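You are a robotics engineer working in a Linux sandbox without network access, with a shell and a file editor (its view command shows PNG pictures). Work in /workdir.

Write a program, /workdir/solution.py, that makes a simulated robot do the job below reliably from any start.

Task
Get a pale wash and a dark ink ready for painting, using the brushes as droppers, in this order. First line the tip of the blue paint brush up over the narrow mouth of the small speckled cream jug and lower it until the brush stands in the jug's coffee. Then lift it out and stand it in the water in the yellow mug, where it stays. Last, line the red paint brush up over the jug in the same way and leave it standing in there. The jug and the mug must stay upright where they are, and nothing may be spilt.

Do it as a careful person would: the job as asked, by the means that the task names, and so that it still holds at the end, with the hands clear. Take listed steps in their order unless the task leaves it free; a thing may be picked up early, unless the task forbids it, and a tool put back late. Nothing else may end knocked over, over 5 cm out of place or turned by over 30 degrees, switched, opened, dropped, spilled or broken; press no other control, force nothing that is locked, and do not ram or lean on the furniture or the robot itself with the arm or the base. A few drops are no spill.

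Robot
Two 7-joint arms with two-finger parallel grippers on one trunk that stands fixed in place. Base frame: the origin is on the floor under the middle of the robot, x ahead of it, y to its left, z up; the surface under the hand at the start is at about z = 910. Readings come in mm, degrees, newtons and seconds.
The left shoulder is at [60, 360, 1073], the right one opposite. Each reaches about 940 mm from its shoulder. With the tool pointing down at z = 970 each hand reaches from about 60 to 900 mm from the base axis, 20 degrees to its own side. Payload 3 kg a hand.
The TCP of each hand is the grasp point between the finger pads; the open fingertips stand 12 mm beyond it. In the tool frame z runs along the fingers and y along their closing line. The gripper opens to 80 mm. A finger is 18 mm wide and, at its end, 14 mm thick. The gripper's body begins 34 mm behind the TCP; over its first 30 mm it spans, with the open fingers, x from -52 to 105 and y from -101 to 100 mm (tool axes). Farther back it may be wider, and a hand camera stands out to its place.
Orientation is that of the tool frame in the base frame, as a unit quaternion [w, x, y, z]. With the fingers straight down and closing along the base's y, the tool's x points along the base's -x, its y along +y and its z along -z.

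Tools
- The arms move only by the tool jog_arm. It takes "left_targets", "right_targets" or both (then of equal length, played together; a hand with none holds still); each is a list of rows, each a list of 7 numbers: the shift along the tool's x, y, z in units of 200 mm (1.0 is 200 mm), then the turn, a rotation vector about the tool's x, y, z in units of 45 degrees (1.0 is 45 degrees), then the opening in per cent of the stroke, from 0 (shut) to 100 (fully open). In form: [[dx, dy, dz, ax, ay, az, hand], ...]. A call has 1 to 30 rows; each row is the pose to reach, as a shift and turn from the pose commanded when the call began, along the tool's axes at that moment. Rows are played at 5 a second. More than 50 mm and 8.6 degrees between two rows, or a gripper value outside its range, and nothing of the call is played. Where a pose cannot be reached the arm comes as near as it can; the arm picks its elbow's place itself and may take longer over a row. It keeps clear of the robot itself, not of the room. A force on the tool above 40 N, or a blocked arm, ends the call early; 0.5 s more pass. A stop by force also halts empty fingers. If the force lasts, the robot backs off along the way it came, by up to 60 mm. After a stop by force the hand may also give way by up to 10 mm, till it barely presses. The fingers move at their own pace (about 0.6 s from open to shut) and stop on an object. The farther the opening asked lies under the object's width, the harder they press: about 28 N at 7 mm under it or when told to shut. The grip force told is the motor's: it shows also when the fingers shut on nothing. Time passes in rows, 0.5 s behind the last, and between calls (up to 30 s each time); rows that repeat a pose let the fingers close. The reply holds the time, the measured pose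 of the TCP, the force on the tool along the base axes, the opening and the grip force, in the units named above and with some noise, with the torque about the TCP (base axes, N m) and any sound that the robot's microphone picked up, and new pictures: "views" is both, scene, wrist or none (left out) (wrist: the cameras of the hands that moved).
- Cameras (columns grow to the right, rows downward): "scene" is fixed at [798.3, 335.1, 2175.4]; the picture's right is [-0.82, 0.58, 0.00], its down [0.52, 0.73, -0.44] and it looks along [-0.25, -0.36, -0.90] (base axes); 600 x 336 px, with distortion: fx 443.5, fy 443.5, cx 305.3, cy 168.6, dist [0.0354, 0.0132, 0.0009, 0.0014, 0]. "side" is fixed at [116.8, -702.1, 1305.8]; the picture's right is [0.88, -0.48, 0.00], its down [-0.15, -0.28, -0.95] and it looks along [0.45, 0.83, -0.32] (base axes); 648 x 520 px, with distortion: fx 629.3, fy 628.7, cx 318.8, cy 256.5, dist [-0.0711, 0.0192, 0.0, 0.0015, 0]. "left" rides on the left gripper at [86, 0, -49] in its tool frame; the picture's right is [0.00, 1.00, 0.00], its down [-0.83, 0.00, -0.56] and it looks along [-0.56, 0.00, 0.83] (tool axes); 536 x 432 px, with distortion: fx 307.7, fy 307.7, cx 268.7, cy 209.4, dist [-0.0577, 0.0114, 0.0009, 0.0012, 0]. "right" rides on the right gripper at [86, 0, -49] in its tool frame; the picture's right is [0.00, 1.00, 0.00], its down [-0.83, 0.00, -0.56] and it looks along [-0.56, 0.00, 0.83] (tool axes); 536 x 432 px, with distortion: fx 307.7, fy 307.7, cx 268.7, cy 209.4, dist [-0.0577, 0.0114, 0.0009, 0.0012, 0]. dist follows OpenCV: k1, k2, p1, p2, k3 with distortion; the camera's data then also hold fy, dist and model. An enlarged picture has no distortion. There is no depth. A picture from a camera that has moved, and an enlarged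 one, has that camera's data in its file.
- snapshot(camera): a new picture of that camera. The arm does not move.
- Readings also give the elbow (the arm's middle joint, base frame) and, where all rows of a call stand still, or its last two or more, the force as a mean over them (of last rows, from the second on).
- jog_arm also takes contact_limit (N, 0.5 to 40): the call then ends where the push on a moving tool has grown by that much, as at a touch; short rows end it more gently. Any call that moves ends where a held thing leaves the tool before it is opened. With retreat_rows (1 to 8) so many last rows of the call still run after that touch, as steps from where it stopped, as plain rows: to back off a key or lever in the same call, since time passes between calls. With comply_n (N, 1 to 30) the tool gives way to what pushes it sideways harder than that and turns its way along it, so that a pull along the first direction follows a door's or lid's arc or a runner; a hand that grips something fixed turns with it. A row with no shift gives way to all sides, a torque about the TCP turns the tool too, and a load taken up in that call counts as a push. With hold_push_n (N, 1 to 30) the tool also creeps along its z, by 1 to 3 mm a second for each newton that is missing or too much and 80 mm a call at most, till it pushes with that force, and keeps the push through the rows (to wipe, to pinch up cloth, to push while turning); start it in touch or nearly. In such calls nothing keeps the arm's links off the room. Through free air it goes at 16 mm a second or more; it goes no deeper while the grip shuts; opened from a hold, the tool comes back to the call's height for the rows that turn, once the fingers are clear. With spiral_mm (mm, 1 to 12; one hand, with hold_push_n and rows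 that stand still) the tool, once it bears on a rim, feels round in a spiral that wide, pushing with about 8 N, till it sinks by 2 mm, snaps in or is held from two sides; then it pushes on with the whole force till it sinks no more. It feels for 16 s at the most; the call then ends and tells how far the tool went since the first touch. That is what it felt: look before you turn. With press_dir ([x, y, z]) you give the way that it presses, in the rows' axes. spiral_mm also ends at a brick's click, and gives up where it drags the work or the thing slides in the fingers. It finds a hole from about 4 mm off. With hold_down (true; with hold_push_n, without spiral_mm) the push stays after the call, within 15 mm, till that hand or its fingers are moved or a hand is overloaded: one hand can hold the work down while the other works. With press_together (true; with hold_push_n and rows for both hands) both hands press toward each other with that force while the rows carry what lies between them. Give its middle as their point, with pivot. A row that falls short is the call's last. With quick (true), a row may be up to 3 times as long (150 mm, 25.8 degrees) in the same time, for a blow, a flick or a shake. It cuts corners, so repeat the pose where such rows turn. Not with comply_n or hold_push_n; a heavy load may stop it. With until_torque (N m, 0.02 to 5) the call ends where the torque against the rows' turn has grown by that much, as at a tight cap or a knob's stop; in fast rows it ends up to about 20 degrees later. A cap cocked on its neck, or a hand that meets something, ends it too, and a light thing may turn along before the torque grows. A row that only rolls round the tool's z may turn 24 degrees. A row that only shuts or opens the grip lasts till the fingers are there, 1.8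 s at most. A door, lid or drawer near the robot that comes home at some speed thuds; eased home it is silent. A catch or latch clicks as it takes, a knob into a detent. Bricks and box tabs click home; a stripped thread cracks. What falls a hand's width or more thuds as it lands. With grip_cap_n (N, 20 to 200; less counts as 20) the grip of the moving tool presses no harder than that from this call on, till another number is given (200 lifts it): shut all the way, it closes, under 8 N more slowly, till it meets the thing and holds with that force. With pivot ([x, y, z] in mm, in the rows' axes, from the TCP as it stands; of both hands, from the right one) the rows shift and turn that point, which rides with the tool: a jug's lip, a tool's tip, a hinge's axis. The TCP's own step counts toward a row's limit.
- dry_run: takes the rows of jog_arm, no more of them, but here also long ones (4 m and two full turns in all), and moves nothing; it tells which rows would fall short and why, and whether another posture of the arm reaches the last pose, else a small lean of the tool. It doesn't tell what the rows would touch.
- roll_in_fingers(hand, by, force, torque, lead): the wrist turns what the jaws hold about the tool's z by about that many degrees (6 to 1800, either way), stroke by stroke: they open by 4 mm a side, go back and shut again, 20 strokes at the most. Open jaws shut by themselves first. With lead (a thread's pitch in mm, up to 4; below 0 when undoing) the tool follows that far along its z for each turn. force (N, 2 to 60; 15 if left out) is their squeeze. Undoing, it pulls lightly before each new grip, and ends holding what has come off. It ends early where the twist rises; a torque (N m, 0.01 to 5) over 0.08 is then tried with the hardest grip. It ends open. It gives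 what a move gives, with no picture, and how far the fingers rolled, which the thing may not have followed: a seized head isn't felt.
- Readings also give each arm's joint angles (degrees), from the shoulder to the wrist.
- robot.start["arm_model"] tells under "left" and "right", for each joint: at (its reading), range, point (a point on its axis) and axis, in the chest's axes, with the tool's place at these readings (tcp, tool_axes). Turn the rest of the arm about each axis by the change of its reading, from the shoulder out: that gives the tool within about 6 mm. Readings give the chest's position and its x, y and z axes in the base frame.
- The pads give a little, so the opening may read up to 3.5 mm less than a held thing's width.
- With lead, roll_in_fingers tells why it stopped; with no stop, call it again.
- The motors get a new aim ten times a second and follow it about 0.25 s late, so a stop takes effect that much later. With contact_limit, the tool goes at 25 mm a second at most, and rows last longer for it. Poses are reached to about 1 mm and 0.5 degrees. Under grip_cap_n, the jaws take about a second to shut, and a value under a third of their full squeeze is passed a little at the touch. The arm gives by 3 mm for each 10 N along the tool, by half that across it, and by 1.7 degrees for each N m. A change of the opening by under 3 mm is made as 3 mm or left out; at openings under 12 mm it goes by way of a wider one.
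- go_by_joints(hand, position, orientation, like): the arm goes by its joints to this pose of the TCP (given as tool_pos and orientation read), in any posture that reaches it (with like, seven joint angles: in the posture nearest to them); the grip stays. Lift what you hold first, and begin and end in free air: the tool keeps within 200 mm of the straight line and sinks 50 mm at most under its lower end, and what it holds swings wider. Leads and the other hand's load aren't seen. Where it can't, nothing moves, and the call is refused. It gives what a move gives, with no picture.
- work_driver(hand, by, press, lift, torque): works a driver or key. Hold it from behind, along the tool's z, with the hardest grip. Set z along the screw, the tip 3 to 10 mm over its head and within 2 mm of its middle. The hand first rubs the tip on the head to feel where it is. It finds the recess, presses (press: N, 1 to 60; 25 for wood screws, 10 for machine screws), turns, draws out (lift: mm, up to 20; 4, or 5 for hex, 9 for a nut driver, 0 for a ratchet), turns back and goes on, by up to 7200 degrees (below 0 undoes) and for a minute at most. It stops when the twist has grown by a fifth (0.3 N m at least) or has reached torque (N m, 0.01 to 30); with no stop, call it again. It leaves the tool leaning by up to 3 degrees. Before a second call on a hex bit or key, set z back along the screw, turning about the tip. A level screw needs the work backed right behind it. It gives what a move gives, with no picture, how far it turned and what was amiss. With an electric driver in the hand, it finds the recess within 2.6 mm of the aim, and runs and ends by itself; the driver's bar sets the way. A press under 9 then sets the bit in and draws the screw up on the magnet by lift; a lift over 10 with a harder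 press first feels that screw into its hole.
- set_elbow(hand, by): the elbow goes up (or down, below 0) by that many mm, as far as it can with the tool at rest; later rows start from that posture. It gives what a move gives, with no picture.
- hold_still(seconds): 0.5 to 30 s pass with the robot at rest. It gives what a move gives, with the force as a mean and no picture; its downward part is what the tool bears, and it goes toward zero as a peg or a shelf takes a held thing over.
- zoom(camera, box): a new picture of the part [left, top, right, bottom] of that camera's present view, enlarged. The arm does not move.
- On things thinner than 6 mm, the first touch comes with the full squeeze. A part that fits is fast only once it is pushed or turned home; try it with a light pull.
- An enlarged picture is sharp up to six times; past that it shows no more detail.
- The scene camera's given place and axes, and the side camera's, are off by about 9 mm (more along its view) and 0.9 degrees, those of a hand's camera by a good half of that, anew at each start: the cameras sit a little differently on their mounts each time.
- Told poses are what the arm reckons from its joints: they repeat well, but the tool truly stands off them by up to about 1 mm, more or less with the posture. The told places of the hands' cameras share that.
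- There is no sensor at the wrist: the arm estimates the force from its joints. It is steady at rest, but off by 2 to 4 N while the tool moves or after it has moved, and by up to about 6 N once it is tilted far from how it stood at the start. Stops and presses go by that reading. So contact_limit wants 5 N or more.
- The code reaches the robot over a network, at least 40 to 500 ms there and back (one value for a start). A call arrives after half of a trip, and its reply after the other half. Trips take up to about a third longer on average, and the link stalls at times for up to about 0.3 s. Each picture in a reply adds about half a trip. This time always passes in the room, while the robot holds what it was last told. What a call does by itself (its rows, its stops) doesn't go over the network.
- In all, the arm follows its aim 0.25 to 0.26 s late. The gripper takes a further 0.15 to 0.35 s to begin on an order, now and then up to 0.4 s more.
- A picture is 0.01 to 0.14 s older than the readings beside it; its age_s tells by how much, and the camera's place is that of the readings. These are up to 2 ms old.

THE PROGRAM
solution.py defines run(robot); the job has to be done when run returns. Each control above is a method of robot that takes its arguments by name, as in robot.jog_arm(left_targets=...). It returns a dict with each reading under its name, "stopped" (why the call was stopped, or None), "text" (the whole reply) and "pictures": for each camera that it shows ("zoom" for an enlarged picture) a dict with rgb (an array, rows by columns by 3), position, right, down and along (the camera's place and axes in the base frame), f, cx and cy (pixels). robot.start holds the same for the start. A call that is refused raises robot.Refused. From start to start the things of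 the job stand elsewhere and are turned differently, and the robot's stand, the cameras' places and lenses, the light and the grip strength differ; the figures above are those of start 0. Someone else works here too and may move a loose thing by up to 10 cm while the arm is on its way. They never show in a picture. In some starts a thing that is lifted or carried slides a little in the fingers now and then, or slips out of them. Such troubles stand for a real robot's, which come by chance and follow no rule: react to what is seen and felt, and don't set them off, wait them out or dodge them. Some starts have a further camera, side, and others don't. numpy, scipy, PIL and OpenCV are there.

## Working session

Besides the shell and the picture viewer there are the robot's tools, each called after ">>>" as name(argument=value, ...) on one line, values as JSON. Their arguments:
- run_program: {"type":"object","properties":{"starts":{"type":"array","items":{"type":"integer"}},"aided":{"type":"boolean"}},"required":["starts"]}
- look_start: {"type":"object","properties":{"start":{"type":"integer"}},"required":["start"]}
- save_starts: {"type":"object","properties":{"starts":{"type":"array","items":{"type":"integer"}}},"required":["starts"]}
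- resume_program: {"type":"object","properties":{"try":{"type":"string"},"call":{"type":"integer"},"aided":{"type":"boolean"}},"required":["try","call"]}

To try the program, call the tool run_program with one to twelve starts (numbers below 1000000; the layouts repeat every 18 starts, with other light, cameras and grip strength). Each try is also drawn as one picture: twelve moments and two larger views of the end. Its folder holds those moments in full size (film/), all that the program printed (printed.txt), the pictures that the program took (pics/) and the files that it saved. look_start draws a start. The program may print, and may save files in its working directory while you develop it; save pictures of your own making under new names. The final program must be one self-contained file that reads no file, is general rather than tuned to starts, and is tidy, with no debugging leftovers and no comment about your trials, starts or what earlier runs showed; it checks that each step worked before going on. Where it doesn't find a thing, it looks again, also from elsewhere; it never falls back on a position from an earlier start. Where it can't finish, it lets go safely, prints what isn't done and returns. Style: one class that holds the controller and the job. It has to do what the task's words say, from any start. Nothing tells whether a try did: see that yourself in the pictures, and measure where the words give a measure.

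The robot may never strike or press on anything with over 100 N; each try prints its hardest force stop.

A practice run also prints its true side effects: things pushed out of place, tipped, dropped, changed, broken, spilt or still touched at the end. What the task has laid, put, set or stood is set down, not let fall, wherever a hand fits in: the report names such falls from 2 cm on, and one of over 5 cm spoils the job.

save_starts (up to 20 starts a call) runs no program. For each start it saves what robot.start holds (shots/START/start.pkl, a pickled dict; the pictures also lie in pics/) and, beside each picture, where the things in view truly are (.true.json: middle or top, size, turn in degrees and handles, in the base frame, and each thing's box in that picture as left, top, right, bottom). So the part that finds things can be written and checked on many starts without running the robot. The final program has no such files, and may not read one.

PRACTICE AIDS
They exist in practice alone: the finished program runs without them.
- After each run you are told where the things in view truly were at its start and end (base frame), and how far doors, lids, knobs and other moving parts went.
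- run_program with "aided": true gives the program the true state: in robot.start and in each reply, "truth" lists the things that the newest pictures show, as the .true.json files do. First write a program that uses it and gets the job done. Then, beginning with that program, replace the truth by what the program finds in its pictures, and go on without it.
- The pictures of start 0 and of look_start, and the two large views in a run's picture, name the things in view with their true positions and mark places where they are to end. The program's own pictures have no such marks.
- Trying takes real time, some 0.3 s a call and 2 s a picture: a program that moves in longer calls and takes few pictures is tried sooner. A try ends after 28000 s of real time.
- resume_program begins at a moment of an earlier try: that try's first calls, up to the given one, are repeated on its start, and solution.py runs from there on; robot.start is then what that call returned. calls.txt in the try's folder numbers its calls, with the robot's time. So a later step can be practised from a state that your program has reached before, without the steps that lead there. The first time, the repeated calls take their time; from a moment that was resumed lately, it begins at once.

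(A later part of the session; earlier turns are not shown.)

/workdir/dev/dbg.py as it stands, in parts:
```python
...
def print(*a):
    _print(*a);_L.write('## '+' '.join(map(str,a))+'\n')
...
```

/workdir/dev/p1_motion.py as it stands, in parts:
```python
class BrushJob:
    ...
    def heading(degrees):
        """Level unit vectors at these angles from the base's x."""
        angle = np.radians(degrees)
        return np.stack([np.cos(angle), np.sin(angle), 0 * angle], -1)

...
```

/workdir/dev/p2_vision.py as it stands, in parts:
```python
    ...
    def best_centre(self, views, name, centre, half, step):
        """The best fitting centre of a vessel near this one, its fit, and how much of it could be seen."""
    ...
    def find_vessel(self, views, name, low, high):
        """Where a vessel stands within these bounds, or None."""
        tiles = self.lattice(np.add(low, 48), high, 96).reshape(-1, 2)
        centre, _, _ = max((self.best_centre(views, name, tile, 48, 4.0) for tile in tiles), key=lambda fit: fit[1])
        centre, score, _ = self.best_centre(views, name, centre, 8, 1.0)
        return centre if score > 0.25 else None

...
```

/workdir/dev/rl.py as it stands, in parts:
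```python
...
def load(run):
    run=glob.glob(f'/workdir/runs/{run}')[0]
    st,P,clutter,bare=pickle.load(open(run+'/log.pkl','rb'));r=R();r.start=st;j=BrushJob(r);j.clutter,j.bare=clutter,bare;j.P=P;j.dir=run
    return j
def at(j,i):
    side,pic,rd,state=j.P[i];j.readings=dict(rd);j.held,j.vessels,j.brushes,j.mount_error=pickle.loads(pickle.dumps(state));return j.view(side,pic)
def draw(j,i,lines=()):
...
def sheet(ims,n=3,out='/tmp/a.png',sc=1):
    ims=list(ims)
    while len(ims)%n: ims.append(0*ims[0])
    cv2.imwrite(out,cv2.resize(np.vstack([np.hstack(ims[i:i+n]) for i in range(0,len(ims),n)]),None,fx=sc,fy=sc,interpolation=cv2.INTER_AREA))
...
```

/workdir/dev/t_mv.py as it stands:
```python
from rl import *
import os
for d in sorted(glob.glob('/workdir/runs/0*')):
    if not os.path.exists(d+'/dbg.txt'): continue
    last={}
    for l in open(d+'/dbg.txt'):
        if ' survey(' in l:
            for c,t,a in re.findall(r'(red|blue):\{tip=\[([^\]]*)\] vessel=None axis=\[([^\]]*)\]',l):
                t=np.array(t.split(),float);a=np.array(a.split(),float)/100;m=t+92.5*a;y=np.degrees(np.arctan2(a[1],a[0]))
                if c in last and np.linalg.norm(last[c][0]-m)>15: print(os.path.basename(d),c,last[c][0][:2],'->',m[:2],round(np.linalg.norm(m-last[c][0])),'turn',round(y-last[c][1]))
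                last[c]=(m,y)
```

>>> run_program(starts=[18,19,20,21,22,23,24,25,26,27,28,29], aided=true)

```text
start 18: the program ran to its end; ended at 379 s after 241 calls; force stops 0; side effects: none; picture: runs/013_start18/film.png
truly, at the start (base frame, mm): paint brush middle [700.0, -73.0, 913.0], turned -151.0 degrees; small coffee jug middle [529.0, -46.0, 950.0], turned -174.0 degrees; mug middle [542.0, 134.0, 957.0], turned 8.0 degrees; paint brush middle [521.0, -254.0, 913.0], turned -165.0 degrees; kettle lid middle [886.0, 144.0, 1125.0], turned to -0.0 degrees (shut 0.0, open 82.0); kettle switch middle [812.0, 62.0, 948.0], turned to 0.0 degrees (shut 0.0, open 14.0)
truly, at the end (base frame, mm): paint brush middle [510.0, 149.0, 992.0], turned 133.0 degrees; small coffee jug middle [529.0, -46.0, 950.0], turned -174.0 degrees; mug middle [542.0, 134.0, 957.0], turned 8.0 degrees; paint brush middle [527.0, -60.0, 998.0], turned -138.0 degrees; kettle lid middle [886.0, 144.0, 1125.0], turned to -0.0 degrees (shut 0.0, open 82.0)
truly, parts that move: kettle lid turns from 0 (shut) to 82 (open) degrees: -0 at the start, -0 to -0 on the way, -0 at the end; kettle switch turns from 0 (shut) to 14 (open) degrees: 0 at the start, 0 to 0 on the way, 0 at the end; tap spout turns from 0 (shut) to 60 (open) degrees: 0 at the start, 0 to 0 on the way, 0 at the end; top sink unit drawer slides from 0 (shut) to 475 (open) mm: 0 at the start, 0 to 0 on the way, 0 at the end; second sink unit drawer slides from 0 (shut) to 475 (open) mm: 0 at the start, 0 to 0 on the way, 0 at the end; desk fan vanes turns from 0 (shut) to 180 (open) degrees: 0 at the start, 0 to 0 on the way, 0 at the end
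The blue brush or a vessel is not where it was.
The blue brush stands in the jug.
The blue brush stands in the mug.
The red brush or a vessel is not where it was.
The red brush or a vessel is not where it was.
The red brush or a vessel is not where it was.
The red brush stands in the jug.

start 19: the program ran to its end; ended at 302 s after 181 calls; force stops 0; side effects: none; picture: runs/013_start19/film.png
truly, at the start (base frame, mm): paint brush middle [506.0, -35.0, 913.0], turned -89.0 degrees; small coffee jug middle [645.0, 91.0, 950.0], turned -160.0 degrees; mug middle [652.0, 238.0, 957.0], turned -174.0 degrees; paint brush middle [845.0, 37.0, 913.0], turned 17.0 degrees; kettle lid middle [886.0, 194.0, 1125.0], turned to -0.0 degrees (shut 0.0, open 82.0); lid middle [930.0, -60.0, 999.0], turned -100.0 degrees
truly, at the end (base frame, mm): paint brush middle [671.0, 262.0, 992.0], turned 97.0 degrees; small coffee jug middle [645.0, 91.0, 950.0], turned -160.0 degrees; mug middle [652.0, 238.0, 957.0], turned -174.0 degrees; paint brush middle [649.0, 116.0, 998.0], turned 122.0 degrees; kettle lid middle [886.0, 194.0, 1125.0], turned to -0.0 degrees (shut 0.0, open 82.0); tap spout middle [920.0, -486.0, 1182.0], turned to 0.0 degrees (shut 0.0, open 60.0)
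truly, parts that move: kettle lid turns from 0 (shut) to 82 (open) degrees: -0 at the start, -0 to -0 on the way, -0 at the end; tap spout turns from 0 (shut) to 60 (open) degrees: 0 at the start, 0 to 0 on the way, 0 at the end; kettle switch turns from 0 (shut) to 14 (open) degrees: 0 at the start, 0 to 0 on the way, 0 at the end; top sink unit drawer slides from 0 (shut) to 475 (open) mm: 0 at the start, 0 to 0 on the way, 0 at the end; second sink unit drawer slides from 0 (shut) to 475 (open) mm: 0 at the start, 0 to 0 on the way, 0 at the end; desk fan vanes turns from 0 (shut) to 180 (open) degrees: 0 at the start, 0 to 0 on the way, 0 at the end
The blue brush stands in the jug.
The blue brush stands in the mug.
Laying the red brush down to take it anew.
The red brush stands in the jug.

start 20: the program ran to its end; ended at 312 s after 178 calls; force stops 0; side effects: none; picture: runs/013_start20/film.png
truly, at the start (base frame, mm): paint brush middle [797.0, -35.0, 913.0], turned 93.0 degrees; small coffee jug middle [689.0, -19.0, 950.0], turned -94.0 degrees; mug middle [680.0, 180.0, 957.0], turned -52.0 degrees; paint brush middle [658.0, -232.0, 914.0], turned -129.0 degrees; kettle lid middle [936.0, 144.0, 1125.0], turned to -0.0 degrees (shut 0.0, open 82.0); kettle switch middle [862.0, 62.0, 948.0], turned to 0.0 degrees (shut 0.0, open 14.0); kettle middle [945.0, 117.0, 1024.0], turned -70.0 degrees
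truly, at the end (base frame, mm): paint brush middle [673.0, 215.0, 992.0], turned 73.0 degrees; small coffee jug middle [689.0, -19.0, 950.0], turned -94.0 degrees; mug middle [680.0, 180.0, 957.0], turned -52.0 degrees; paint brush middle [692.0, 22.0, 996.0], turned 95.0 degrees; kettle lid middle [936.0, 144.0, 1125.0], turned to -0.0 degrees (shut 0.0, open 82.0)
truly, parts that move: kettle lid turns from 0 (shut) to 82 (open) degrees: -0 at the start, -0 to -0 on the way, -0 at the end; kettle switch turns from 0 (shut) to 14 (open) degrees: 0 at the start, 0 to 0 on the way, 0 at the end; tap spout turns from 0 (shut) to 60 (open) degrees: 0 at the start, 0 to 0 on the way, 0 at the end; top sink unit drawer slides from 0 (shut) to 475 (open) mm: 0 at the start, 0 to 0 on the way, 0 at the end; second sink unit drawer slides from 0 (shut) to 475 (open) mm: 0 at the start, 0 to 0 on the way, 0 at the end; desk fan vanes turns from 0 (shut) to 180 (open) degrees: 0 at the start, 0 to 0 on the way, 0 at the end
Laying the blue brush down to take it anew.
The blue brush stands in the jug.
The blue brush stands in the mug.
The red brush stands in the jug.

start 21: the program ran to its end; ended at 296 s after 171 calls; force stops 0; side effects: none; picture: runs/013_start21/film.png
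truly, at the start (base frame, mm): paint brush middle [560.0, -99.0, 913.0], turned 164.0 degrees; small coffee jug middle [564.0, 74.0, 950.0], turned 33.0 degrees; mug middle [616.0, 228.0, 957.0], turned 59.0 degrees; paint brush middle [725.0, -225.0, 914.0], turned -53.0 degrees; kettle lid middle [886.0, 144.0, 1125.0], turned to -0.0 degrees (shut 0.0, open 82.0)
truly, at the end (base frame, mm): paint brush middle [601.0, 234.0, 992.0], turned 107.0 degrees; small coffee jug middle [564.0, 74.0, 950.0], turned 33.0 degrees; mug middle [616.0, 228.0, 957.0], turned 59.0 degrees; paint brush middle [534.0, 79.0, 1006.0], turned 153.0 degrees; kettle lid middle [886.0, 144.0, 1125.0], turned to -0.0 degrees (shut 0.0, open 82.0); tap spout middle [920.0, -536.0, 1182.0], turned to 0.0 degrees (shut 0.0, open 60.0)
truly, parts that move: kettle lid turns from 0 (shut) to 82 (open) degrees: -0 at the start, -0 to -0 on the way, -0 at the end; tap spout turns from 0 (shut) to 60 (open) degrees: 0 at the start, 0 to 0 on the way, 0 at the end; kettle switch turns from 0 (shut) to 14 (open) degrees: 0 at the start, 0 to 0 on the way, 0 at the end; top sink unit drawer slides from 0 (shut) to 475 (open) mm: 0 at the start, 0 to 0 on the way, 0 at the end; desk fan vanes turns from 0 (shut) to 180 (open) degrees: 0 at the start, 0 to 0 on the way, 0 at the end
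The blue brush stands in the jug.
The blue brush or a vessel is not where it was.
The blue brush stands in the mug.
The red brush stands in the jug.

start 22: the program ran to its end; ended at 563 s after 347 calls; force stops 0; side effects: none; picture: runs/013_start22/film.png
truly, at the start (base frame, mm): paint brush middle [640.0, 17.0, 913.0], turned 146.0 degrees; small coffee jug middle [482.0, 54.0, 950.0], turned -96.0 degrees; mug middle [683.0, 168.0, 957.0], turned -49.0 degrees; paint brush middle [596.0, -141.0, 913.0], turned -27.0 degrees; kettle lid middle [886.0, 144.0, 1125.0], turned to -0.0 degrees (shut 0.0, open 82.0); tap spout middle [920.0, -535.0, 1182.0], turned to 0.0 degrees (shut 0.0, open 60.0); kettle switch middle [812.0, 62.0, 948.0], turned to 0.0 degrees (shut 0.0, open 14.0); kettle middle [895.0, 117.0, 1024.0], turned -70.0 degrees
truly, at the end (base frame, mm): paint brush middle [707.0, -116.0, 913.0], turned 150.0 degrees; small coffee jug middle [482.0, 54.0, 950.0], turned -96.0 degrees; mug middle [683.0, 168.0, 957.0], turned -49.0 degrees; paint brush middle [596.0, -141.0, 913.0], turned -27.0 degrees; kettle lid middle [886.0, 144.0, 1125.0], turned to -0.0 degrees (shut 0.0, open 82.0); tap spout middle [920.0, -535.0, 1182.0], turned to 0.0 degrees (shut 0.0, open 60.0)
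truly, parts that move: kettle lid turns from 0 (shut) to 82 (open) degrees: -0 at the start, -0 to -0 on the way, -0 at the end; tap spout turns from 0 (shut) to 60 (open) degrees: 0 at the start, 0 to 0 on the way, 0 at the end; kettle switch turns from 0 (shut) to 14 (open) degrees: 0 at the start, 0 to 0 on the way, 0 at the end; top sink unit drawer slides from 0 (shut) to 475 (open) mm: 0 at the start, 0 to 0 on the way, 0 at the end; second sink unit drawer slides from 0 (shut) to 475 (open) mm: 0 at the start, 0 to 0 on the way, 0 at the end; desk fan vanes turns from 0 (shut) to 180 (open) degrees: 0 at the start, 0 to 0 on the way, 0 at the end
The blue brush stands in the jug.
The blue brush could not be lined up with the mug.
The blue brush could not be lined up with the mug.
The blue brush could not be lined up with the mug.
The blue brush could not be lined up with the mug.
The blue brush could not be lined up with the mug.
The blue brush could not be lined up with the mug.
The blue brush could not be lined up with the mug.
The blue brush could not be lined up with the mug.
The blue brush could not be lined up with the mug.
The blue brush could not be lined up with the mug.
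The blue brush could not be lined up with the mug.
The blue brush could not be lined up with the mug.
Not done: standing the blue brush in the mug.
Not done: standing the red brush in the jug.

start 23: the program ran to its end; ended at 346 s after 177 calls; force stops 0; side effects: none; picture: runs/013_start23/film.png
truly, at the start (base frame, mm): paint brush middle [810.0, -153.0, 913.0], turned -60.0 degrees; small coffee jug middle [517.0, -47.0, 950.0], turned 125.0 degrees; mug middle [548.0, 202.0, 957.0], turned -110.0 degrees; paint brush middle [688.0, -172.0, 913.0], turned -64.0 degrees; kettle lid middle [886.0, 94.0, 1125.0], turned to -0.0 degrees (shut 0.0, open 82.0); tap spout middle [920.0, -586.0, 1182.0], turned to 0.0 degrees (shut 0.0, open 60.0)
truly, at the end (base frame, mm): paint brush middle [539.0, 234.0, 992.0], turned 136.0 degrees; small coffee jug middle [517.0, -47.0, 950.0], turned 126.0 degrees; mug middle [548.0, 202.0, 957.0], turned -110.0 degrees; paint brush middle [506.0, -47.0, 998.0], turned 149.0 degrees; kettle lid middle [886.0, 94.0, 1125.0], turned to -0.0 degrees (shut 0.0, open 82.0)
truly, parts that move: kettle lid turns from 0 (shut) to 82 (open) degrees: -0 at the start, -0 to -0 on the way, -0 at the end; tap spout turns from 0 (shut) to 60 (open) degrees: 0 at the start, 0 to 0 on the way, 0 at the end; desk fan vanes turns from 0 (shut) to 180 (open) degrees: 0 at the start, 0 to 0 on the way, 0 at the end; kettle switch turns from 0 (shut) to 14 (open) degrees: 0 at the start, 0 to 0 on the way, 0 at the end; top sink unit drawer slides from 0 (shut) to 475 (open) mm: 0 at the start, 0 to 0 on the way, 0 at the end; second sink unit drawer slides from 0 (shut) to 475 (open) mm: 0 at the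 start, 0 to 0 on the way, 0 at the end; third sink unit drawer slides from 0 (shut) to 475 (open) mm: 0 at the start, 0 to 0 on the way, 0 at the end
Laying the blue brush down to take it anew.
The blue brush stands in the jug.
The blue brush stands in the mug.
The red brush stands in the jug.

start 24: the program ran to its end; ended at 268 s after 140 calls; force stops 0; side effects: none; picture: runs/013_start24/film.png
truly, at the start (base frame, mm): paint brush middle [520.0, 187.0, 913.0], turned 103.0 degrees; small coffee jug middle [619.0, 22.0, 950.0], turned 172.0 degrees; mug middle [681.0, 128.0, 957.0], turned 5.0 degrees; paint brush middle [565.0, -263.0, 913.0], turned 166.0 degrees; kettle lid middle [886.0, 144.0, 1125.0], turned to -0.0 degrees (shut 0.0, open 82.0)
truly, at the end (base frame, mm): paint brush middle [675.0, 145.0, 991.0], turned 55.0 degrees; small coffee jug middle [619.0, 22.0, 950.0], turned 172.0 degrees; mug middle [681.0, 128.0, 957.0], turned 5.0 degrees; paint brush middle [620.0, 39.0, 998.0], turned 120.0 degrees; kettle lid middle [886.0, 144.0, 1125.0], turned to -0.0 degrees (shut 0.0, open 82.0); tap spout middle [920.0, -536.0, 1182.0], turned to 0.0 degrees (shut 0.0, open 60.0)
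truly, parts that move: kettle lid turns from 0 (shut) to 82 (open) degrees: -0 at the start, -0 to -0 on the way, -0 at the end; tap spout turns from 0 (shut) to 60 (open) degrees: 0 at the start, 0 to 0 on the way, 0 at the end; kettle switch turns from 0 (shut) to 14 (open) degrees: 0 at the start, 0 to 0 on the way, 0 at the end; top sink unit drawer slides from 0 (shut) to 475 (open) mm: 0 at the start, 0 to 0 on the way, 0 at the end; second sink unit drawer slides from 0 (shut) to 475 (open) mm: 0 at the start, 0 to 0 on the way, 0 at the end; desk fan vanes turns from 0 (shut) to 180 (open) degrees: 0 at the start, 0 to 0 on the way, 0 at the end
The blue brush stands in the jug.
The blue brush stands in the mug.
The red brush stands in the jug.

start 25: the program ran to its end; ended at 280 s after 150 calls; force stops 0; side effects: none; picture: runs/013_start25/film.png
truly, at the start (base frame, mm): paint brush middle [668.0, 83.0, 913.0], turned 95.0 degrees; small coffee jug middle [555.0, -63.0, 950.0], turned -106.0 degrees; mug middle [682.0, 241.0, 957.0], turned 0.0 degrees; paint brush middle [738.0, -114.0, 913.0], turned -141.0 degrees; kettle lid middle [886.0, 144.0, 1125.0], turned to -0.0 degrees (shut 0.0, open 82.0); lid middle [930.0, -110.0, 999.0], turned -100.0 degrees; kettle switch middle [812.0, 62.0, 948.0], turned to 0.0 degrees (shut 0.0, open 14.0); coffee jar middle [930.0, -110.0, 956.0], turned -100.0 degrees
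truly, at the end (base frame, mm): paint brush middle [658.0, 262.0, 992.0], turned 110.0 degrees; small coffee jug middle [555.0, -63.0, 950.0], turned -106.0 degrees; mug middle [682.0, 241.0, 957.0], turned 0.0 degrees; paint brush middle [543.0, -33.0, 998.0], turned 137.0 degrees; kettle lid middle [886.0, 144.0, 1125.0], turned to -0.0 degrees (shut 0.0, open 82.0); tap spout middle [920.0, -536.0, 1182.0], turned to 0.0 degrees (shut 0.0, open 60.0)
truly, parts that move: kettle lid turns from 0 (shut) to 82 (open) degrees: -0 at the start, -0 to -0 on the way, -0 at the end; kettle switch turns from 0 (shut) to 14 (open) degrees: 0 at the start, 0 to 0 on the way, 0 at the end; tap spout turns from 0 (shut) to 60 (open) degrees: 0 at the start, 0 to 0 on the way, 0 at the end; top sink unit drawer slides from 0 (shut) to 475 (open) mm: 0 at the start, 0 to 0 on the way, 0 at the end; second sink unit drawer slides from 0 (shut) to 475 (open) mm: 0 at the start, 0 to 0 on the way, 0 at the end; third sink unit drawer slides from 0 (shut) to 475 (open) mm: 0 at the start, 0 to 0 on the way, 0 at the end; desk fan vanes turns from 0 (shut) to 180 (open) degrees: 0 at the start, 0 to 0 on the way, 0 at the end; desk fan speed dial turns from 0 (shut) to 120 (open) degrees: 0 at the start, 0 to 0 on the way, 0 at the end
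The blue brush stands in the jug.
The blue brush stands in the mug.
The red brush stands in the jug.

start 26: the program ran to its end; ended at 293 s after 148 calls; force stops 0; side effects: none; picture: runs/013_start26/film.png
truly, at the start (base frame, mm): paint brush middle [699.0, -202.0, 913.0], turned -129.0 degrees; small coffee jug middle [750.0, -11.0, 950.0], turned -99.0 degrees; mug middle [708.0, 242.0, 957.0], turned -77.0 degrees; paint brush middle [860.0, -171.0, 913.0], turned -105.0 degrees
truly, at the end (base frame, mm): paint brush middle [711.0, 281.0, 992.0], turned 61.0 degrees; small coffee jug middle [750.0, -12.0, 950.0], turned -99.0 degrees; mug middle [708.0, 242.0, 957.0], turned -77.0 degrees; paint brush middle [772.0, -9.0, 998.0], turned -33.0 degrees; kettle lid middle [936.0, 144.0, 1125.0], turned to -0.0 degrees (shut 0.0, open 82.0)
truly, parts that move: kettle lid turns from 0 (shut) to 82 (open) degrees: -0 at the start, -0 to -0 on the way, -0 at the end; kettle switch turns from 0 (shut) to 14 (open) degrees: 0 at the start, 0 to 0 on the way, 0 at the end; top sink unit drawer slides from 0 (shut) to 475 (open) mm: 0 at the start, 0 to 0 on the way, 0 at the end; tap spout turns from 0 (shut) to 60 (open) degrees: 0 at the start, 0 to 0 on the way, 0 at the end; second sink unit drawer slides from 0 (shut) to 475 (open) mm: 0 at the start, 0 to 0 on the way, 0 at the end; desk fan vanes turns from 0 (shut) to 180 (open) degrees: 0 at the start, 0 to 0 on the way, 0 at the end; tap lever turns from 0 (shut) to 40 (open) degrees: 0 at the start, 0 to 0 on the way, 0 at the end
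The blue brush stands in the jug.
The blue brush stands in the mug.
The red brush stands in the jug.

start 27: the program ran to its end; ended at 312 s after 177 calls; force stops 0; side effects: none; picture: runs/013_start27/film.png
truly, at the start (base frame, mm): paint brush middle [695.0, 153.0, 913.0], turned 69.0 degrees; small coffee jug middle [488.0, -8.0, 950.0], turned 38.0 degrees; mug middle [575.0, 257.0, 957.0], turned -13.0 degrees; paint brush middle [695.0, -79.0, 913.0], turned -115.0 degrees
truly, at the end (base frame, mm): paint brush middle [541.0, 276.0, 992.0], turned 150.0 degrees; small coffee jug middle [488.0, -8.0, 950.0], turned 39.0 degrees; mug middle [575.0, 257.0, 957.0], turned -13.0 degrees; paint brush middle [457.0, -6.0, 998.0], turned 146.0 degrees; kettle lid middle [886.0, 144.0, 1125.0], turned to -0.0 degrees (shut 0.0, open 82.0); tap spout middle [920.0, -535.0, 1182.0], turned to 0.0 degrees (shut 0.0, open 60.0)
truly, parts that move: kettle lid turns from 0 (shut) to 82 (open) degrees: -0 at the start, -0 to -0 on the way, -0 at the end; tap spout turns from 0 (shut) to 60 (open) degrees: 0 at the start, 0 to 0 on the way, 0 at the end; kettle switch turns from 0 (shut) to 14 (open) degrees: 0 at the start, 0 to 0 on the way, 0 at the end; top sink unit drawer slides from 0 (shut) to 475 (open) mm: 0 at the start, 0 to 0 on the way, 0 at the end; second sink unit drawer slides from 0 (shut) to 475 (open) mm: 0 at the start, 0 to 0 on the way, 0 at the end; desk fan vanes turns from 0 (shut) to 180 (open) degrees: 0 at the start, 0 to 0 on the way, 0 at the end
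Laying the blue brush down to take it anew.
The blue brush stands in the jug.
The blue brush stands in the mug.
The red brush stands in the jug.

start 28: the program ran to its end; ended at 314 s after 194 calls; force stops 0; side effects: none; picture: runs/013_start28/film.png
truly, at the start (base frame, mm): paint brush middle [771.0, 99.0, 913.0], turned 102.0 degrees; small coffee jug middle [634.0, -17.0, 950.0], turned 80.0 degrees; mug middle [587.0, 142.0, 957.0], turned -51.0 degrees; paint brush middle [533.0, -130.0, 913.0], turned 106.0 degrees; kettle lid middle [936.0, 144.0, 1125.0], turned to -0.0 degrees (shut 0.0, open 82.0); kettle middle [945.0, 117.0, 1024.0], turned -70.0 degrees; kettle switch middle [862.0, 62.0, 948.0], turned to 0.0 degrees (shut 0.0, open 14.0)
truly, at the end (base frame, mm): paint brush middle [571.0, 177.0, 992.0], turned 111.0 degrees; small coffee jug middle [634.0, -17.0, 950.0], turned 80.0 degrees; mug middle [587.0, 142.0, 957.0], turned -51.0 degrees; paint brush middle [654.0, -32.0, 998.0], turned 5.0 degrees; kettle lid middle [936.0, 144.0, 1125.0], turned to -0.0 degrees (shut 0.0, open 82.0)
truly, parts that move: kettle lid turns from 0 (shut) to 82 (open) degrees: -0 at the start, -0 to -0 on the way, -0 at the end; kettle switch turns from 0 (shut) to 14 (open) degrees: 0 at the start, 0 to 0 on the way, 0 at the end; top sink unit drawer slides from 0 (shut) to 475 (open) mm: 0 at the start, 0 to 0 on the way, 0 at the end; desk fan vanes turns from 0 (shut) to 180 (open) degrees: 0 at the start, 0 to 0 on the way, 0 at the end; second sink unit drawer slides from 0 (shut) to 475 (open) mm: 0 at the start, 0 to 0 on the way, 0 at the end; third sink unit drawer slides from 0 (shut) to 475 (open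) mm: 0 at the start, 0 to 0 on the way, 0 at the end; tap spout turns from 0 (shut) to 60 (open) degrees: 0 at the start, 0 to 0 on the way, 0 at the end
The blue brush or a vessel is not where it was.
The blue brush could not be lined up with the jug.
The blue brush stands in the jug.
The blue brush stands in the mug.
The red brush stands in the jug.

start 29: the program ran to its end; ended at 248 s after 138 calls; force stops 0; side effects: none; picture: runs/013_start29/film.png
truly, at the start (base frame, mm): paint brush middle [498.0, -17.0, 913.0], turned -90.0 degrees; small coffee jug middle [666.0, -57.0, 950.0], turned 71.0 degrees; mug middle [680.0, 161.0, 957.0], turned -133.0 degrees; paint brush middle [605.0, -272.0, 913.0], turned -28.0 degrees; kettle lid middle [886.0, 94.0, 1125.0], turned to -0.0 degrees (shut 0.0, open 82.0); kettle middle [895.0, 67.0, 1024.0], turned -70.0 degrees; kettle switch middle [812.0, 12.0, 948.0], turned to 0.0 degrees (shut 0.0, open 14.0); kettle base middle [884.0, 97.0, 921.0], turned -70.0 degrees; desk fan vanes middle [853.0, 492.0, 1015.0], turned to 0.0 degrees (shut 0.0, open 180.0)
truly, at the end (base frame, mm): paint brush middle [688.0, 196.0, 992.0], turned 94.0 degrees; small coffee jug middle [666.0, -58.0, 950.0], turned 71.0 degrees; mug middle [680.0, 161.0, 957.0], turned -133.0 degrees; paint brush middle [654.0, -50.0, 1006.0], turned 106.0 degrees; kettle lid middle [886.0, 94.0, 1125.0], turned to -0.0 degrees (shut 0.0, open 82.0); desk fan vanes middle [853.0, 492.0, 1015.0], turned to 0.0 degrees (shut 0.0, open 180.0)
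truly, parts that move: kettle lid turns from 0 (shut) to 82 (open) degrees: -0 at the start, -0 to -0 on the way, -0 at the end; kettle switch turns from 0 (shut) to 14 (open) degrees: 0 at the start, 0 to 0 on the way, 0 at the end; desk fan vanes turns from 0 (shut) to 180 (open) degrees: 0 at the start, 0 to 0 on the way, 0 at the end; top sink unit drawer slides from 0 (shut) to 475 (open) mm: 0 at the start, 0 to 0 on the way, 0 at the end; second sink unit drawer slides from 0 (shut) to 475 (open) mm: 0 at the start, 0 to 0 on the way, 0 at the end; tap spout turns from 0 (shut) to 60 (open) degrees: 0 at the start, 0 to 0 on the way, 0 at the end
The blue brush stands in the jug.
The blue brush stands in the mug.
The red brush stands in the jug.
```

```bash
cd /workdir; grep -v 'travel.*True' runs/013_start22/dbg.txt | cut -c1-200 | awk '/stands in the jug/{f=1} f' | grep -v 'pic' | sed -n 8,42p; grep -B3 'line_up.*False' runs/013_start22/dbg.txt | grep pic | tr '\n' ' '; python dev/t_mv.py 2>/dev/null| grep 013
```

```text
102 vessels_in_place([2] jug) -> True jug:{centre=[485.  66. 910.] mapped=True} mug:{centre=[672. 182. 910.] mapped=True}
102 find_standing([2] blue jug) -> {tip=[505.6  69.9 915. ] vessel=jug axis=[-46.3  -6.8  88.4]} 
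106 slide(left [1] 25) -> True at [ 442.4   62.  1039.8] err [ 0.1 -1.  -0.1] F [2.3, 1.6, -0.7] 
107 slide(left [1]) -> True at [ 443.    60.9 1039.7] err [-0.5  0.1 -0. ] F [3.1, 1.8, -0.7] 
109 grip(left 0) -> 4.20 
113 slide(left [2]) -> True at [ 486.2   66.1 1178.7] err [ 0.7  0.5 -0.7] F [3.2, 1.9, -1.9] 
114 take(blue mug) -> True 
plan gap 18.0 {facing=[0. 1. 0.] side=left total=2.09 q=[ 25.  33.  12.  66. -58. 115. -62.]}
132 watch(right mug [..]) -> True [ 380.6   99.6 1146.9]
132 slide(left [1]) -> True at [ 672.3  180.2 1178.1] err [-0.3 -0.2 -0.1] F [2.2, 1.8, 2.3] 
134 vessels_in_place([1] mug) -> False jug:{centre=[485.  66. 910.] mapped=True} mug:{centre=[672. 182. 910.] mapped=True}
134 line_up(mug [0. 1. 0.] 0) -> False 
## The blue brush could not be lined up with the mug.
135 slide(left [1]) -> True at [ 671.8  180.1 1192.6] err [0.5 0.  0.1] F [1.2, 0.9, 1.2] 
135 stand(mug) -> False 
160 survey() -> None jug:{centre=[483.  66. 910.] mapped=True} mug:{centre=[673. 183. 910.] mapped=True} red:{tip=[ 514.3 -101.7  913.5] vessel=None axis=[ 89.  -45.7   0. ]} left:[-2.1 -1.1 -7.3  0. 
plan gap 18.0 {facing=[0. 1. 0.] side=left total=1.80 q=[ 24.  33.  13.  66. -58. 115. -62.]}
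171 watch(right mug [..]) -> True [ 381.4  100.5 1146.5]
171 slide(left [1]) -> True at [ 673.   181.3 1178.4] err [ 0.  -0.3 -0.4] F [2.2, 2.6, 1.0] 
173 vessels_in_place([1] mug) -> False jug:{centre=[483.  66. 910.] mapped=True} mug:{centre=[673. 183. 910.] mapped=True}
173 line_up(mug [0. 1. 0.] 0) -> False 
## The blue brush could not be lined up with the mug.
174 slide(left [1]) -> True at [ 673.1  180.9 1192.4] err [0.  0.3 0.2] F [1.7, 3.1, 0.3] 
174 stand(mug) -> False 
194 survey() -> None jug:{centre=[483.  66. 910.] mapped=True} mug:{centre=[672. 183. 910.] mapped=True} red:{tip=[ 513.8 -101.7  913.5] vessel=None axis=[ 89.  -45.6   0. ]} left:[-2.1 -1.1 -7.3  0. 
plan gap 18.0 {facing=[0. 1. 0.] side=left total=1.79 q=[ 24.  33.  13.  66. -58. 115. -62.]}
205 watch(right mug [..]) -> True [ 381.   101.  1146.7]
206 slide(left [1]) -> True at [ 672.3  181.1 1177.7] err [-0.3 -0.1  0.3] F [0.1, 1.2, 1.1] 
207 vessels_in_place([1] mug) -> False jug:{centre=[483.  66. 910.] mapped=True} mug:{centre=[672. 183. 910.] mapped=True}
207 line_up(mug [0. 1. 0.] 0) -> False 
## The blue brush could not be lined up with the mug.
208 slide(left [1]) -> True at [ 671.8  180.8 1192.9] err [ 0.5  0.3 -0.3] F [1.0, 2.0, 1.4] 
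208 stand(mug) -> False 
225 survey() -> None jug:{centre=[483.  66. 910.] mapped=True} mug:{centre=[672. 184. 910.] mapped=True} red:{tip=[ 514.  -101.8  913.5] vessel=None axis=[ 89.1 -45.5   0. ]} left:[-2.1 -1.1 -7.3  0. 
plan gap 18.0 {facing=[0. 1. 0.] side=left total=1.78 q=[ 24.  33.  13.  66. -58. 115. -62.]}
   pic 21 right    pic 27 right    pic 33 right    pic 38 right    pic 43 right    pic 48 right    pic 53 right    pic 58 right    pic 64 right    pic 70 right    pic 76 right    pic 82 right 013_start18 blue [700.5 -74.3] -> [757.9 -89.9] 59 turn -7
013_start18 blue [757.9 -89.9] -> [482.3 202.3] 402 turn 284
013_start19 red [847.9  37.5] -> [ 702.8 -152.4] 239 turn -18
013_start20 blue [797.5 -35.7] -> [ 633.4 -152.1] 201 turn -64
013_start23 blue [ 811. -153.] -> [667.8  28.2] 231 turn 1
013_start27 blue [695.1 149.7] -> [596.2 -77.9] 248 turn -9
013_start28 blue [769.5 100.7] -> [767.2  33.8] 67 turn -4
```

```bash
cd /workdir; for s in 18 21 28; do echo == $s; grep -B5 '## The .* \(or a vessel\|could not\)' runs/013_start$s/dbg.txt | grep -v travel| cut -c1-150; done; cd dev; python t_mv.py | grep 013
```

```text
== 18
42 slide(right [1] 25) -> True at [686.2 -82.9 940.6] err [-1.   0.4 -0.6] F [-0.1, -2.1, 0.3] 
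   pic 10 right
   pic 11 left
42 vessels_in_place([2] None) -> True jug:{centre=[546. -44. 910.] mapped=True} mug:{centre=[527. 132. 910.] mapped=True}
42 still_lies([2] blue) -> False 
## The blue brush or a vessel is not where it was.
--
185 grip(left 34.00) -> 33.60 
   pic 38 left
   pic 39 right
190 vessels_in_place([2] None) -> False jug:{centre=[544. -43. 910.] mapped=True} mug:{centre=[523. 129. 910.] mapped=True}
## The red brush or a vessel is not where it was.
--
226 grip(left 34.00) -> 33.60 
   pic 48 left
   pic 49 right
230 vessels_in_place([2] None) -> False jug:{centre=[545. -42. 910.] mapped=True} mug:{centre=[528. 131. 910.] mapped=True}
## The red brush or a vessel is not where it was.
--
266 grip(left 34.00) -> 33.60 
   pic 58 left
   pic 59 right
272 vessels_in_place([2] None) -> False jug:{centre=[545. -43. 910.] mapped=True} mug:{centre=[527. 131. 910.] mapped=True}
## The red brush or a vessel is not where it was.
== 21
109 watch(right jug [..]) -> True [ 709.1 -164.2 1196.5]
   pic 17 left
   pic 18 right
109 vessels_in_place([2] jug) -> True jug:{centre=[553.  66. 910.] mapped=True} mug:{centre=[608. 217. 910.] mapped=True}
109 find_standing([2] blue jug) -> {tip=[567.6  59.8 915. ] vessel=jug axis=[-29.8  19.7  93.4]} 
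## The blue brush or a vessel is not where it was.
== 28
44 slide(left [1] 25) -> True at [755.9 154.9 939.5] err [0.2 1.6 0.5] F [0.3, 0.2, -0.4] 
   pic 10 left
   pic 11 right
44 vessels_in_place([2] None) -> True jug:{centre=[632. -31. 910.] mapped=True} mug:{centre=[575. 157. 910.] mapped=True}
44 still_lies([2] blue) -> False 
## The blue brush or a vessel is not where it was.
--
REFUSED go_by_joints it found no way there; nothing moved
113 watch(right jug [..]) -> True [ 619.2 -183.2 1137. ]
113 line_up(jug [ 1.  -0.3  0. ] 0) -> False 
## The blue brush could not be lined up with the jug.
013_start18 blue [700.5 -74.3] -> [757.9 -89.9] 59 turn -7
013_start18 blue [757.9 -89.9] -> [482.3 202.3] 402 turn 284
013_start19 red [847.9  37.5] -> [ 702.8 -152.4] 239 turn -18
013_start20 blue [797.5 -35.7] -> [ 633.4 -152.1] 201 turn -64
013_start23 blue [ 811. -153.] -> [667.8  28.2] 231 turn 1
013_start27 blue [695.1 149.7] -> [596.2 -77.9] 248 turn -9
013_start28 blue [769.5 100.7] -> [767.2  33.8] 67 turn -4
```

```bash
cd /workdir/dev; cat > t1.py <<'E'
from rl import *
def chk(run,ids):
    j=load(run);vs=[at(j,i) for i in ids]
    for n,v in j.vessels.items():
        c,s,w=j.best_centre(vs,n,v.centre,12,1.0);f=j.find_vessel(vs,n,v.centre[:2]-144,v.centre[:2]+144)
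        print(run,ids,n,c-v.centre,round(s,2),round(w,2),None if f is None else (f-v.centre,np.round(j.best_centre(vs,n,f,1,1.0)[1:],2)))
    return [draw(j,i) for i in ids]
sheet(chk('013_start22',[21])+chk('013_start18',[38,39])+chk('013_start18',[48,49])[:1]+chk('013_start21',[17,18]))
E
python t1.py; grep 'survey' ../runs/013_start18/dbg.txt | sed 's/left:.*//;s/jug:.*mapped=True} //' | cut -c1-220; grep 'find_standing' ../runs/013_start21/dbg.txt | head -3
```

```text
013_start22 [21] jug [12.  1.  0.] 0.39 0.85 (array([25., -4.,  0.]), array([0.5, 1. ]))
013_start22 [21] mug [ 2. -1.  0.] 0.56 1.0 (array([ 2., -1.,  0.]), array([0.6, 1. ]))
013_start18 [38, 39] jug [ 0. 12.  0.] 0.4 0.93 (array([-1., 20.,  0.]), array([0.4, 1. ]))
013_start18 [38, 39] mug [3. 4. 0.] 0.32 0.51 (array([3., 4., 0.]), array([0.3, 0.5]))
013_start18 [48, 49] jug [ 1. 12.  0.] 0.38 0.9 (array([-1., 32.,  0.]), array([0.4, 1. ]))
013_start18 [48, 49] mug [0. 3. 0.] 0.29 0.48 (array([0., 4., 0.]), array([0.3, 0.5]))
013_start21 [17, 18] jug [-2. -1.  0.] 0.56 1.57 (array([-2., -1.,  0.]), array([0.6, 1.6]))
013_start21 [17, 18] mug [-1. -3.  0.] 0.5 2.0 (array([-1., -4.,  0.]), array([0.5, 2. ]))
26 survey() -> None blue:{tip=[782.3 -31.  913.5] vessel=None axis=[-88.4 -46.8   0. ]} red:{tip=[ 611.3 -230.5  913.5] vessel=None axis=[-97.  -24.4   0. ]} 
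67 survey() -> None blue:{tip=[844.1 -56.5 913.5] vessel=None axis=[-93.2 -36.1   0. ]} red:{tip=[ 612.2 -230.4  913.5] vessel=None axis=[-96.9 -24.7   0. ]} 
219 survey() -> None blue:{tip=[552.1 104.7 916. ] vessel=mug axis=[-39.6  45.   80. ]} red:{tip=[ 610.2 -229.9  913.5] vessel=None axis=[-97.2 -23.5   0. ]} 
260 survey() -> None blue:{tip=[551.1 104.1 916. ] vessel=mug axis=[-39.5  45.1  80.1]} red:{tip=[ 611.5 -230.7  913.5] vessel=None axis=[-97.1 -23.8   0. ]} 
300 survey() -> None blue:{tip=[535.4 126.5 913.5] vessel=None axis=[-57.4  81.9   0. ]} red:{tip=[ 612.2 -229.4  913.5] vessel=None axis=[-97.  -24.2   0. ]} 
379 survey() -> None blue:{tip=[550.7 104.1 916. ] vessel=mug axis=[-40.7  44.6  79.7]} red:{tip=[561.2 -31.1 915. ] vessel=jug axis=[-35.3 -31.3  88.1]} 
87 find_standing([2] blue jug) -> {tip=[567.4  49.2 915. ] vessel=jug axis=[-31.6  34.7  88.3]} 
109 find_standing([2] blue jug) -> {tip=[567.6  59.8 915. ] vessel=jug axis=[-29.8  19.7  93.4]} 
138 find_standing([8] blue jug) -> {tip=[566.8  52.6 915. ] vessel=jug axis=[-32.3  34.1  88.3]} 
```

View /tmp/a.png

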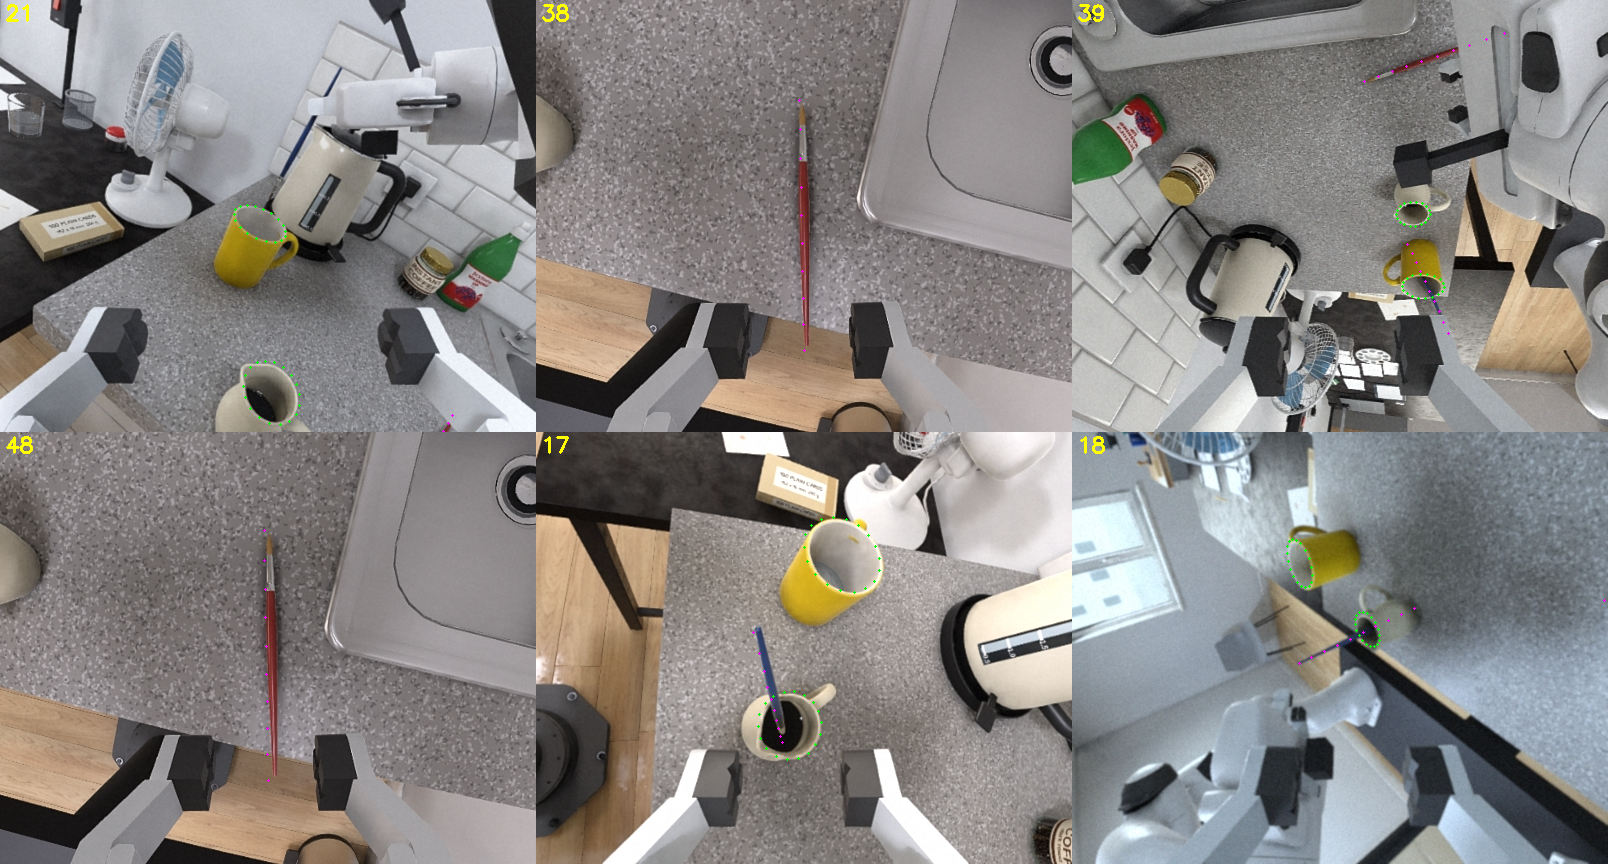

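```bash
cd /workdir/dev; cat > t_vp.py <<'E'
from rl import *
import os
rng=np.random.default_rng(0);rows=[]
for d in sorted(glob.glob('/workdir/runs/01[13]_*'))[int(sys.argv[1])::2]:
    j=load(os.path.basename(d));pics=[]
    for l in open(d+'/dbg.txt'):
        if l.startswith('   pic'): pics.append(int(l.split()[1]))
        m=re.search(r'vessels_in_place\(\[(\d)\] (\w+)',l)
        if m and rng.random()<(1 if 'False' in l else 0.5):
            ids=pics[-int(m[1]):];vs=[at(j,i) for i in ids]
            for n,v in j.vessels.items():
                for fake in(0,1):
                    c=v.centre+fake*rng.uniform(50,100)*j.heading(rng.uniform(0,360))
                    c1,s,w=j.best_centre(vs,n,c,12,1.0);c0,s0,w0=j.best_centre(vs,n,c,4,2.0)
                    f=j.find_vessel(vs,n,c[:2]-144,c[:2]+144)
                    rows.append((os.path.basename(d),ids[0],n,n==m[2],fake,np.linalg.norm(c1-c),s,w,s0,w0,-1 if f is None else np.linalg.norm(f-c),0 if f is None else j.best_centre(vs,n,f,1,1.0)[1]))
pickle.dump(rows,open(f'/tmp/vp{sys.argv[1]}.pkl','wb'))
E
export OMP_NUM_THREADS=1; time (python t_vp.py 0 & python t_vp.py 1; wait); cat > t2.py <<'E'
import pickle,numpy as np
rows=pickle.load(open('/tmp/vp0.pkl','rb'))+pickle.load(open('/tmp/vp1.pkl','rb'))
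A=np.array([r[3:] for r in rows],float);need,fake,d1,s,w,s0,w0,df,sf=A.T;need=need>0;fake=fake>0
print('needed real',(need&~fake).sum(),'fail',(need&~fake&~((s>.22)&(d1<9))).sum(),'min score',np.sort(s[need&~fake])[:6].round(2),'max d',np.sort(d1[need&~fake])[-6:].round(1),'fake passed',(need&fake&(s>.22)&(d1<9)).sum())
o=~need
for nm,al in dict(old=~((s>.22)&(d1<9))&(w>.5)&(df>15)&(df<125),
  a=(s0<.15)&(w0>.7), b=(s0<.1)&(w0>.9), c=(s<.15)&(w>.7), d=(s<.2)&(w>.7),e=(w>.5)&(df>35)&(df<125)&(sf>1.8*s0),f=(w>.5)&(df>35)&(df<125)&(sf>1.5*s),g=(s0<.2)&(w0>.7)).items():
    print(nm,'false',(al&o&~fake).sum(),'of',(o&~fake).sum(),'hit',(al&o&fake).sum())
E
python t2.py
```

```text
needed real 128 fail 0 min score [0.42 0.42 0.42 0.42 0.45 0.45] max d [4.5 5.  5.  5.  5.4 5.8] fake passed 0
old false 15 of 232 hit 119
a false 0 of 232 hit 118
b false 0 of 232 hit 105
c false 0 of 232 hit 108
d false 2 of 232 hit 117
e false 0 of 232 hit 117
f false 0 of 232 hit 117
g false 0 of 232 hit 123<string>:621: RuntimeWarning: invalid value encountered in divide
<string>:621: RuntimeWarning: invalid value encountered in divide

real	0m37.050s
user	1m8.950s
sys	0m0.862s
```

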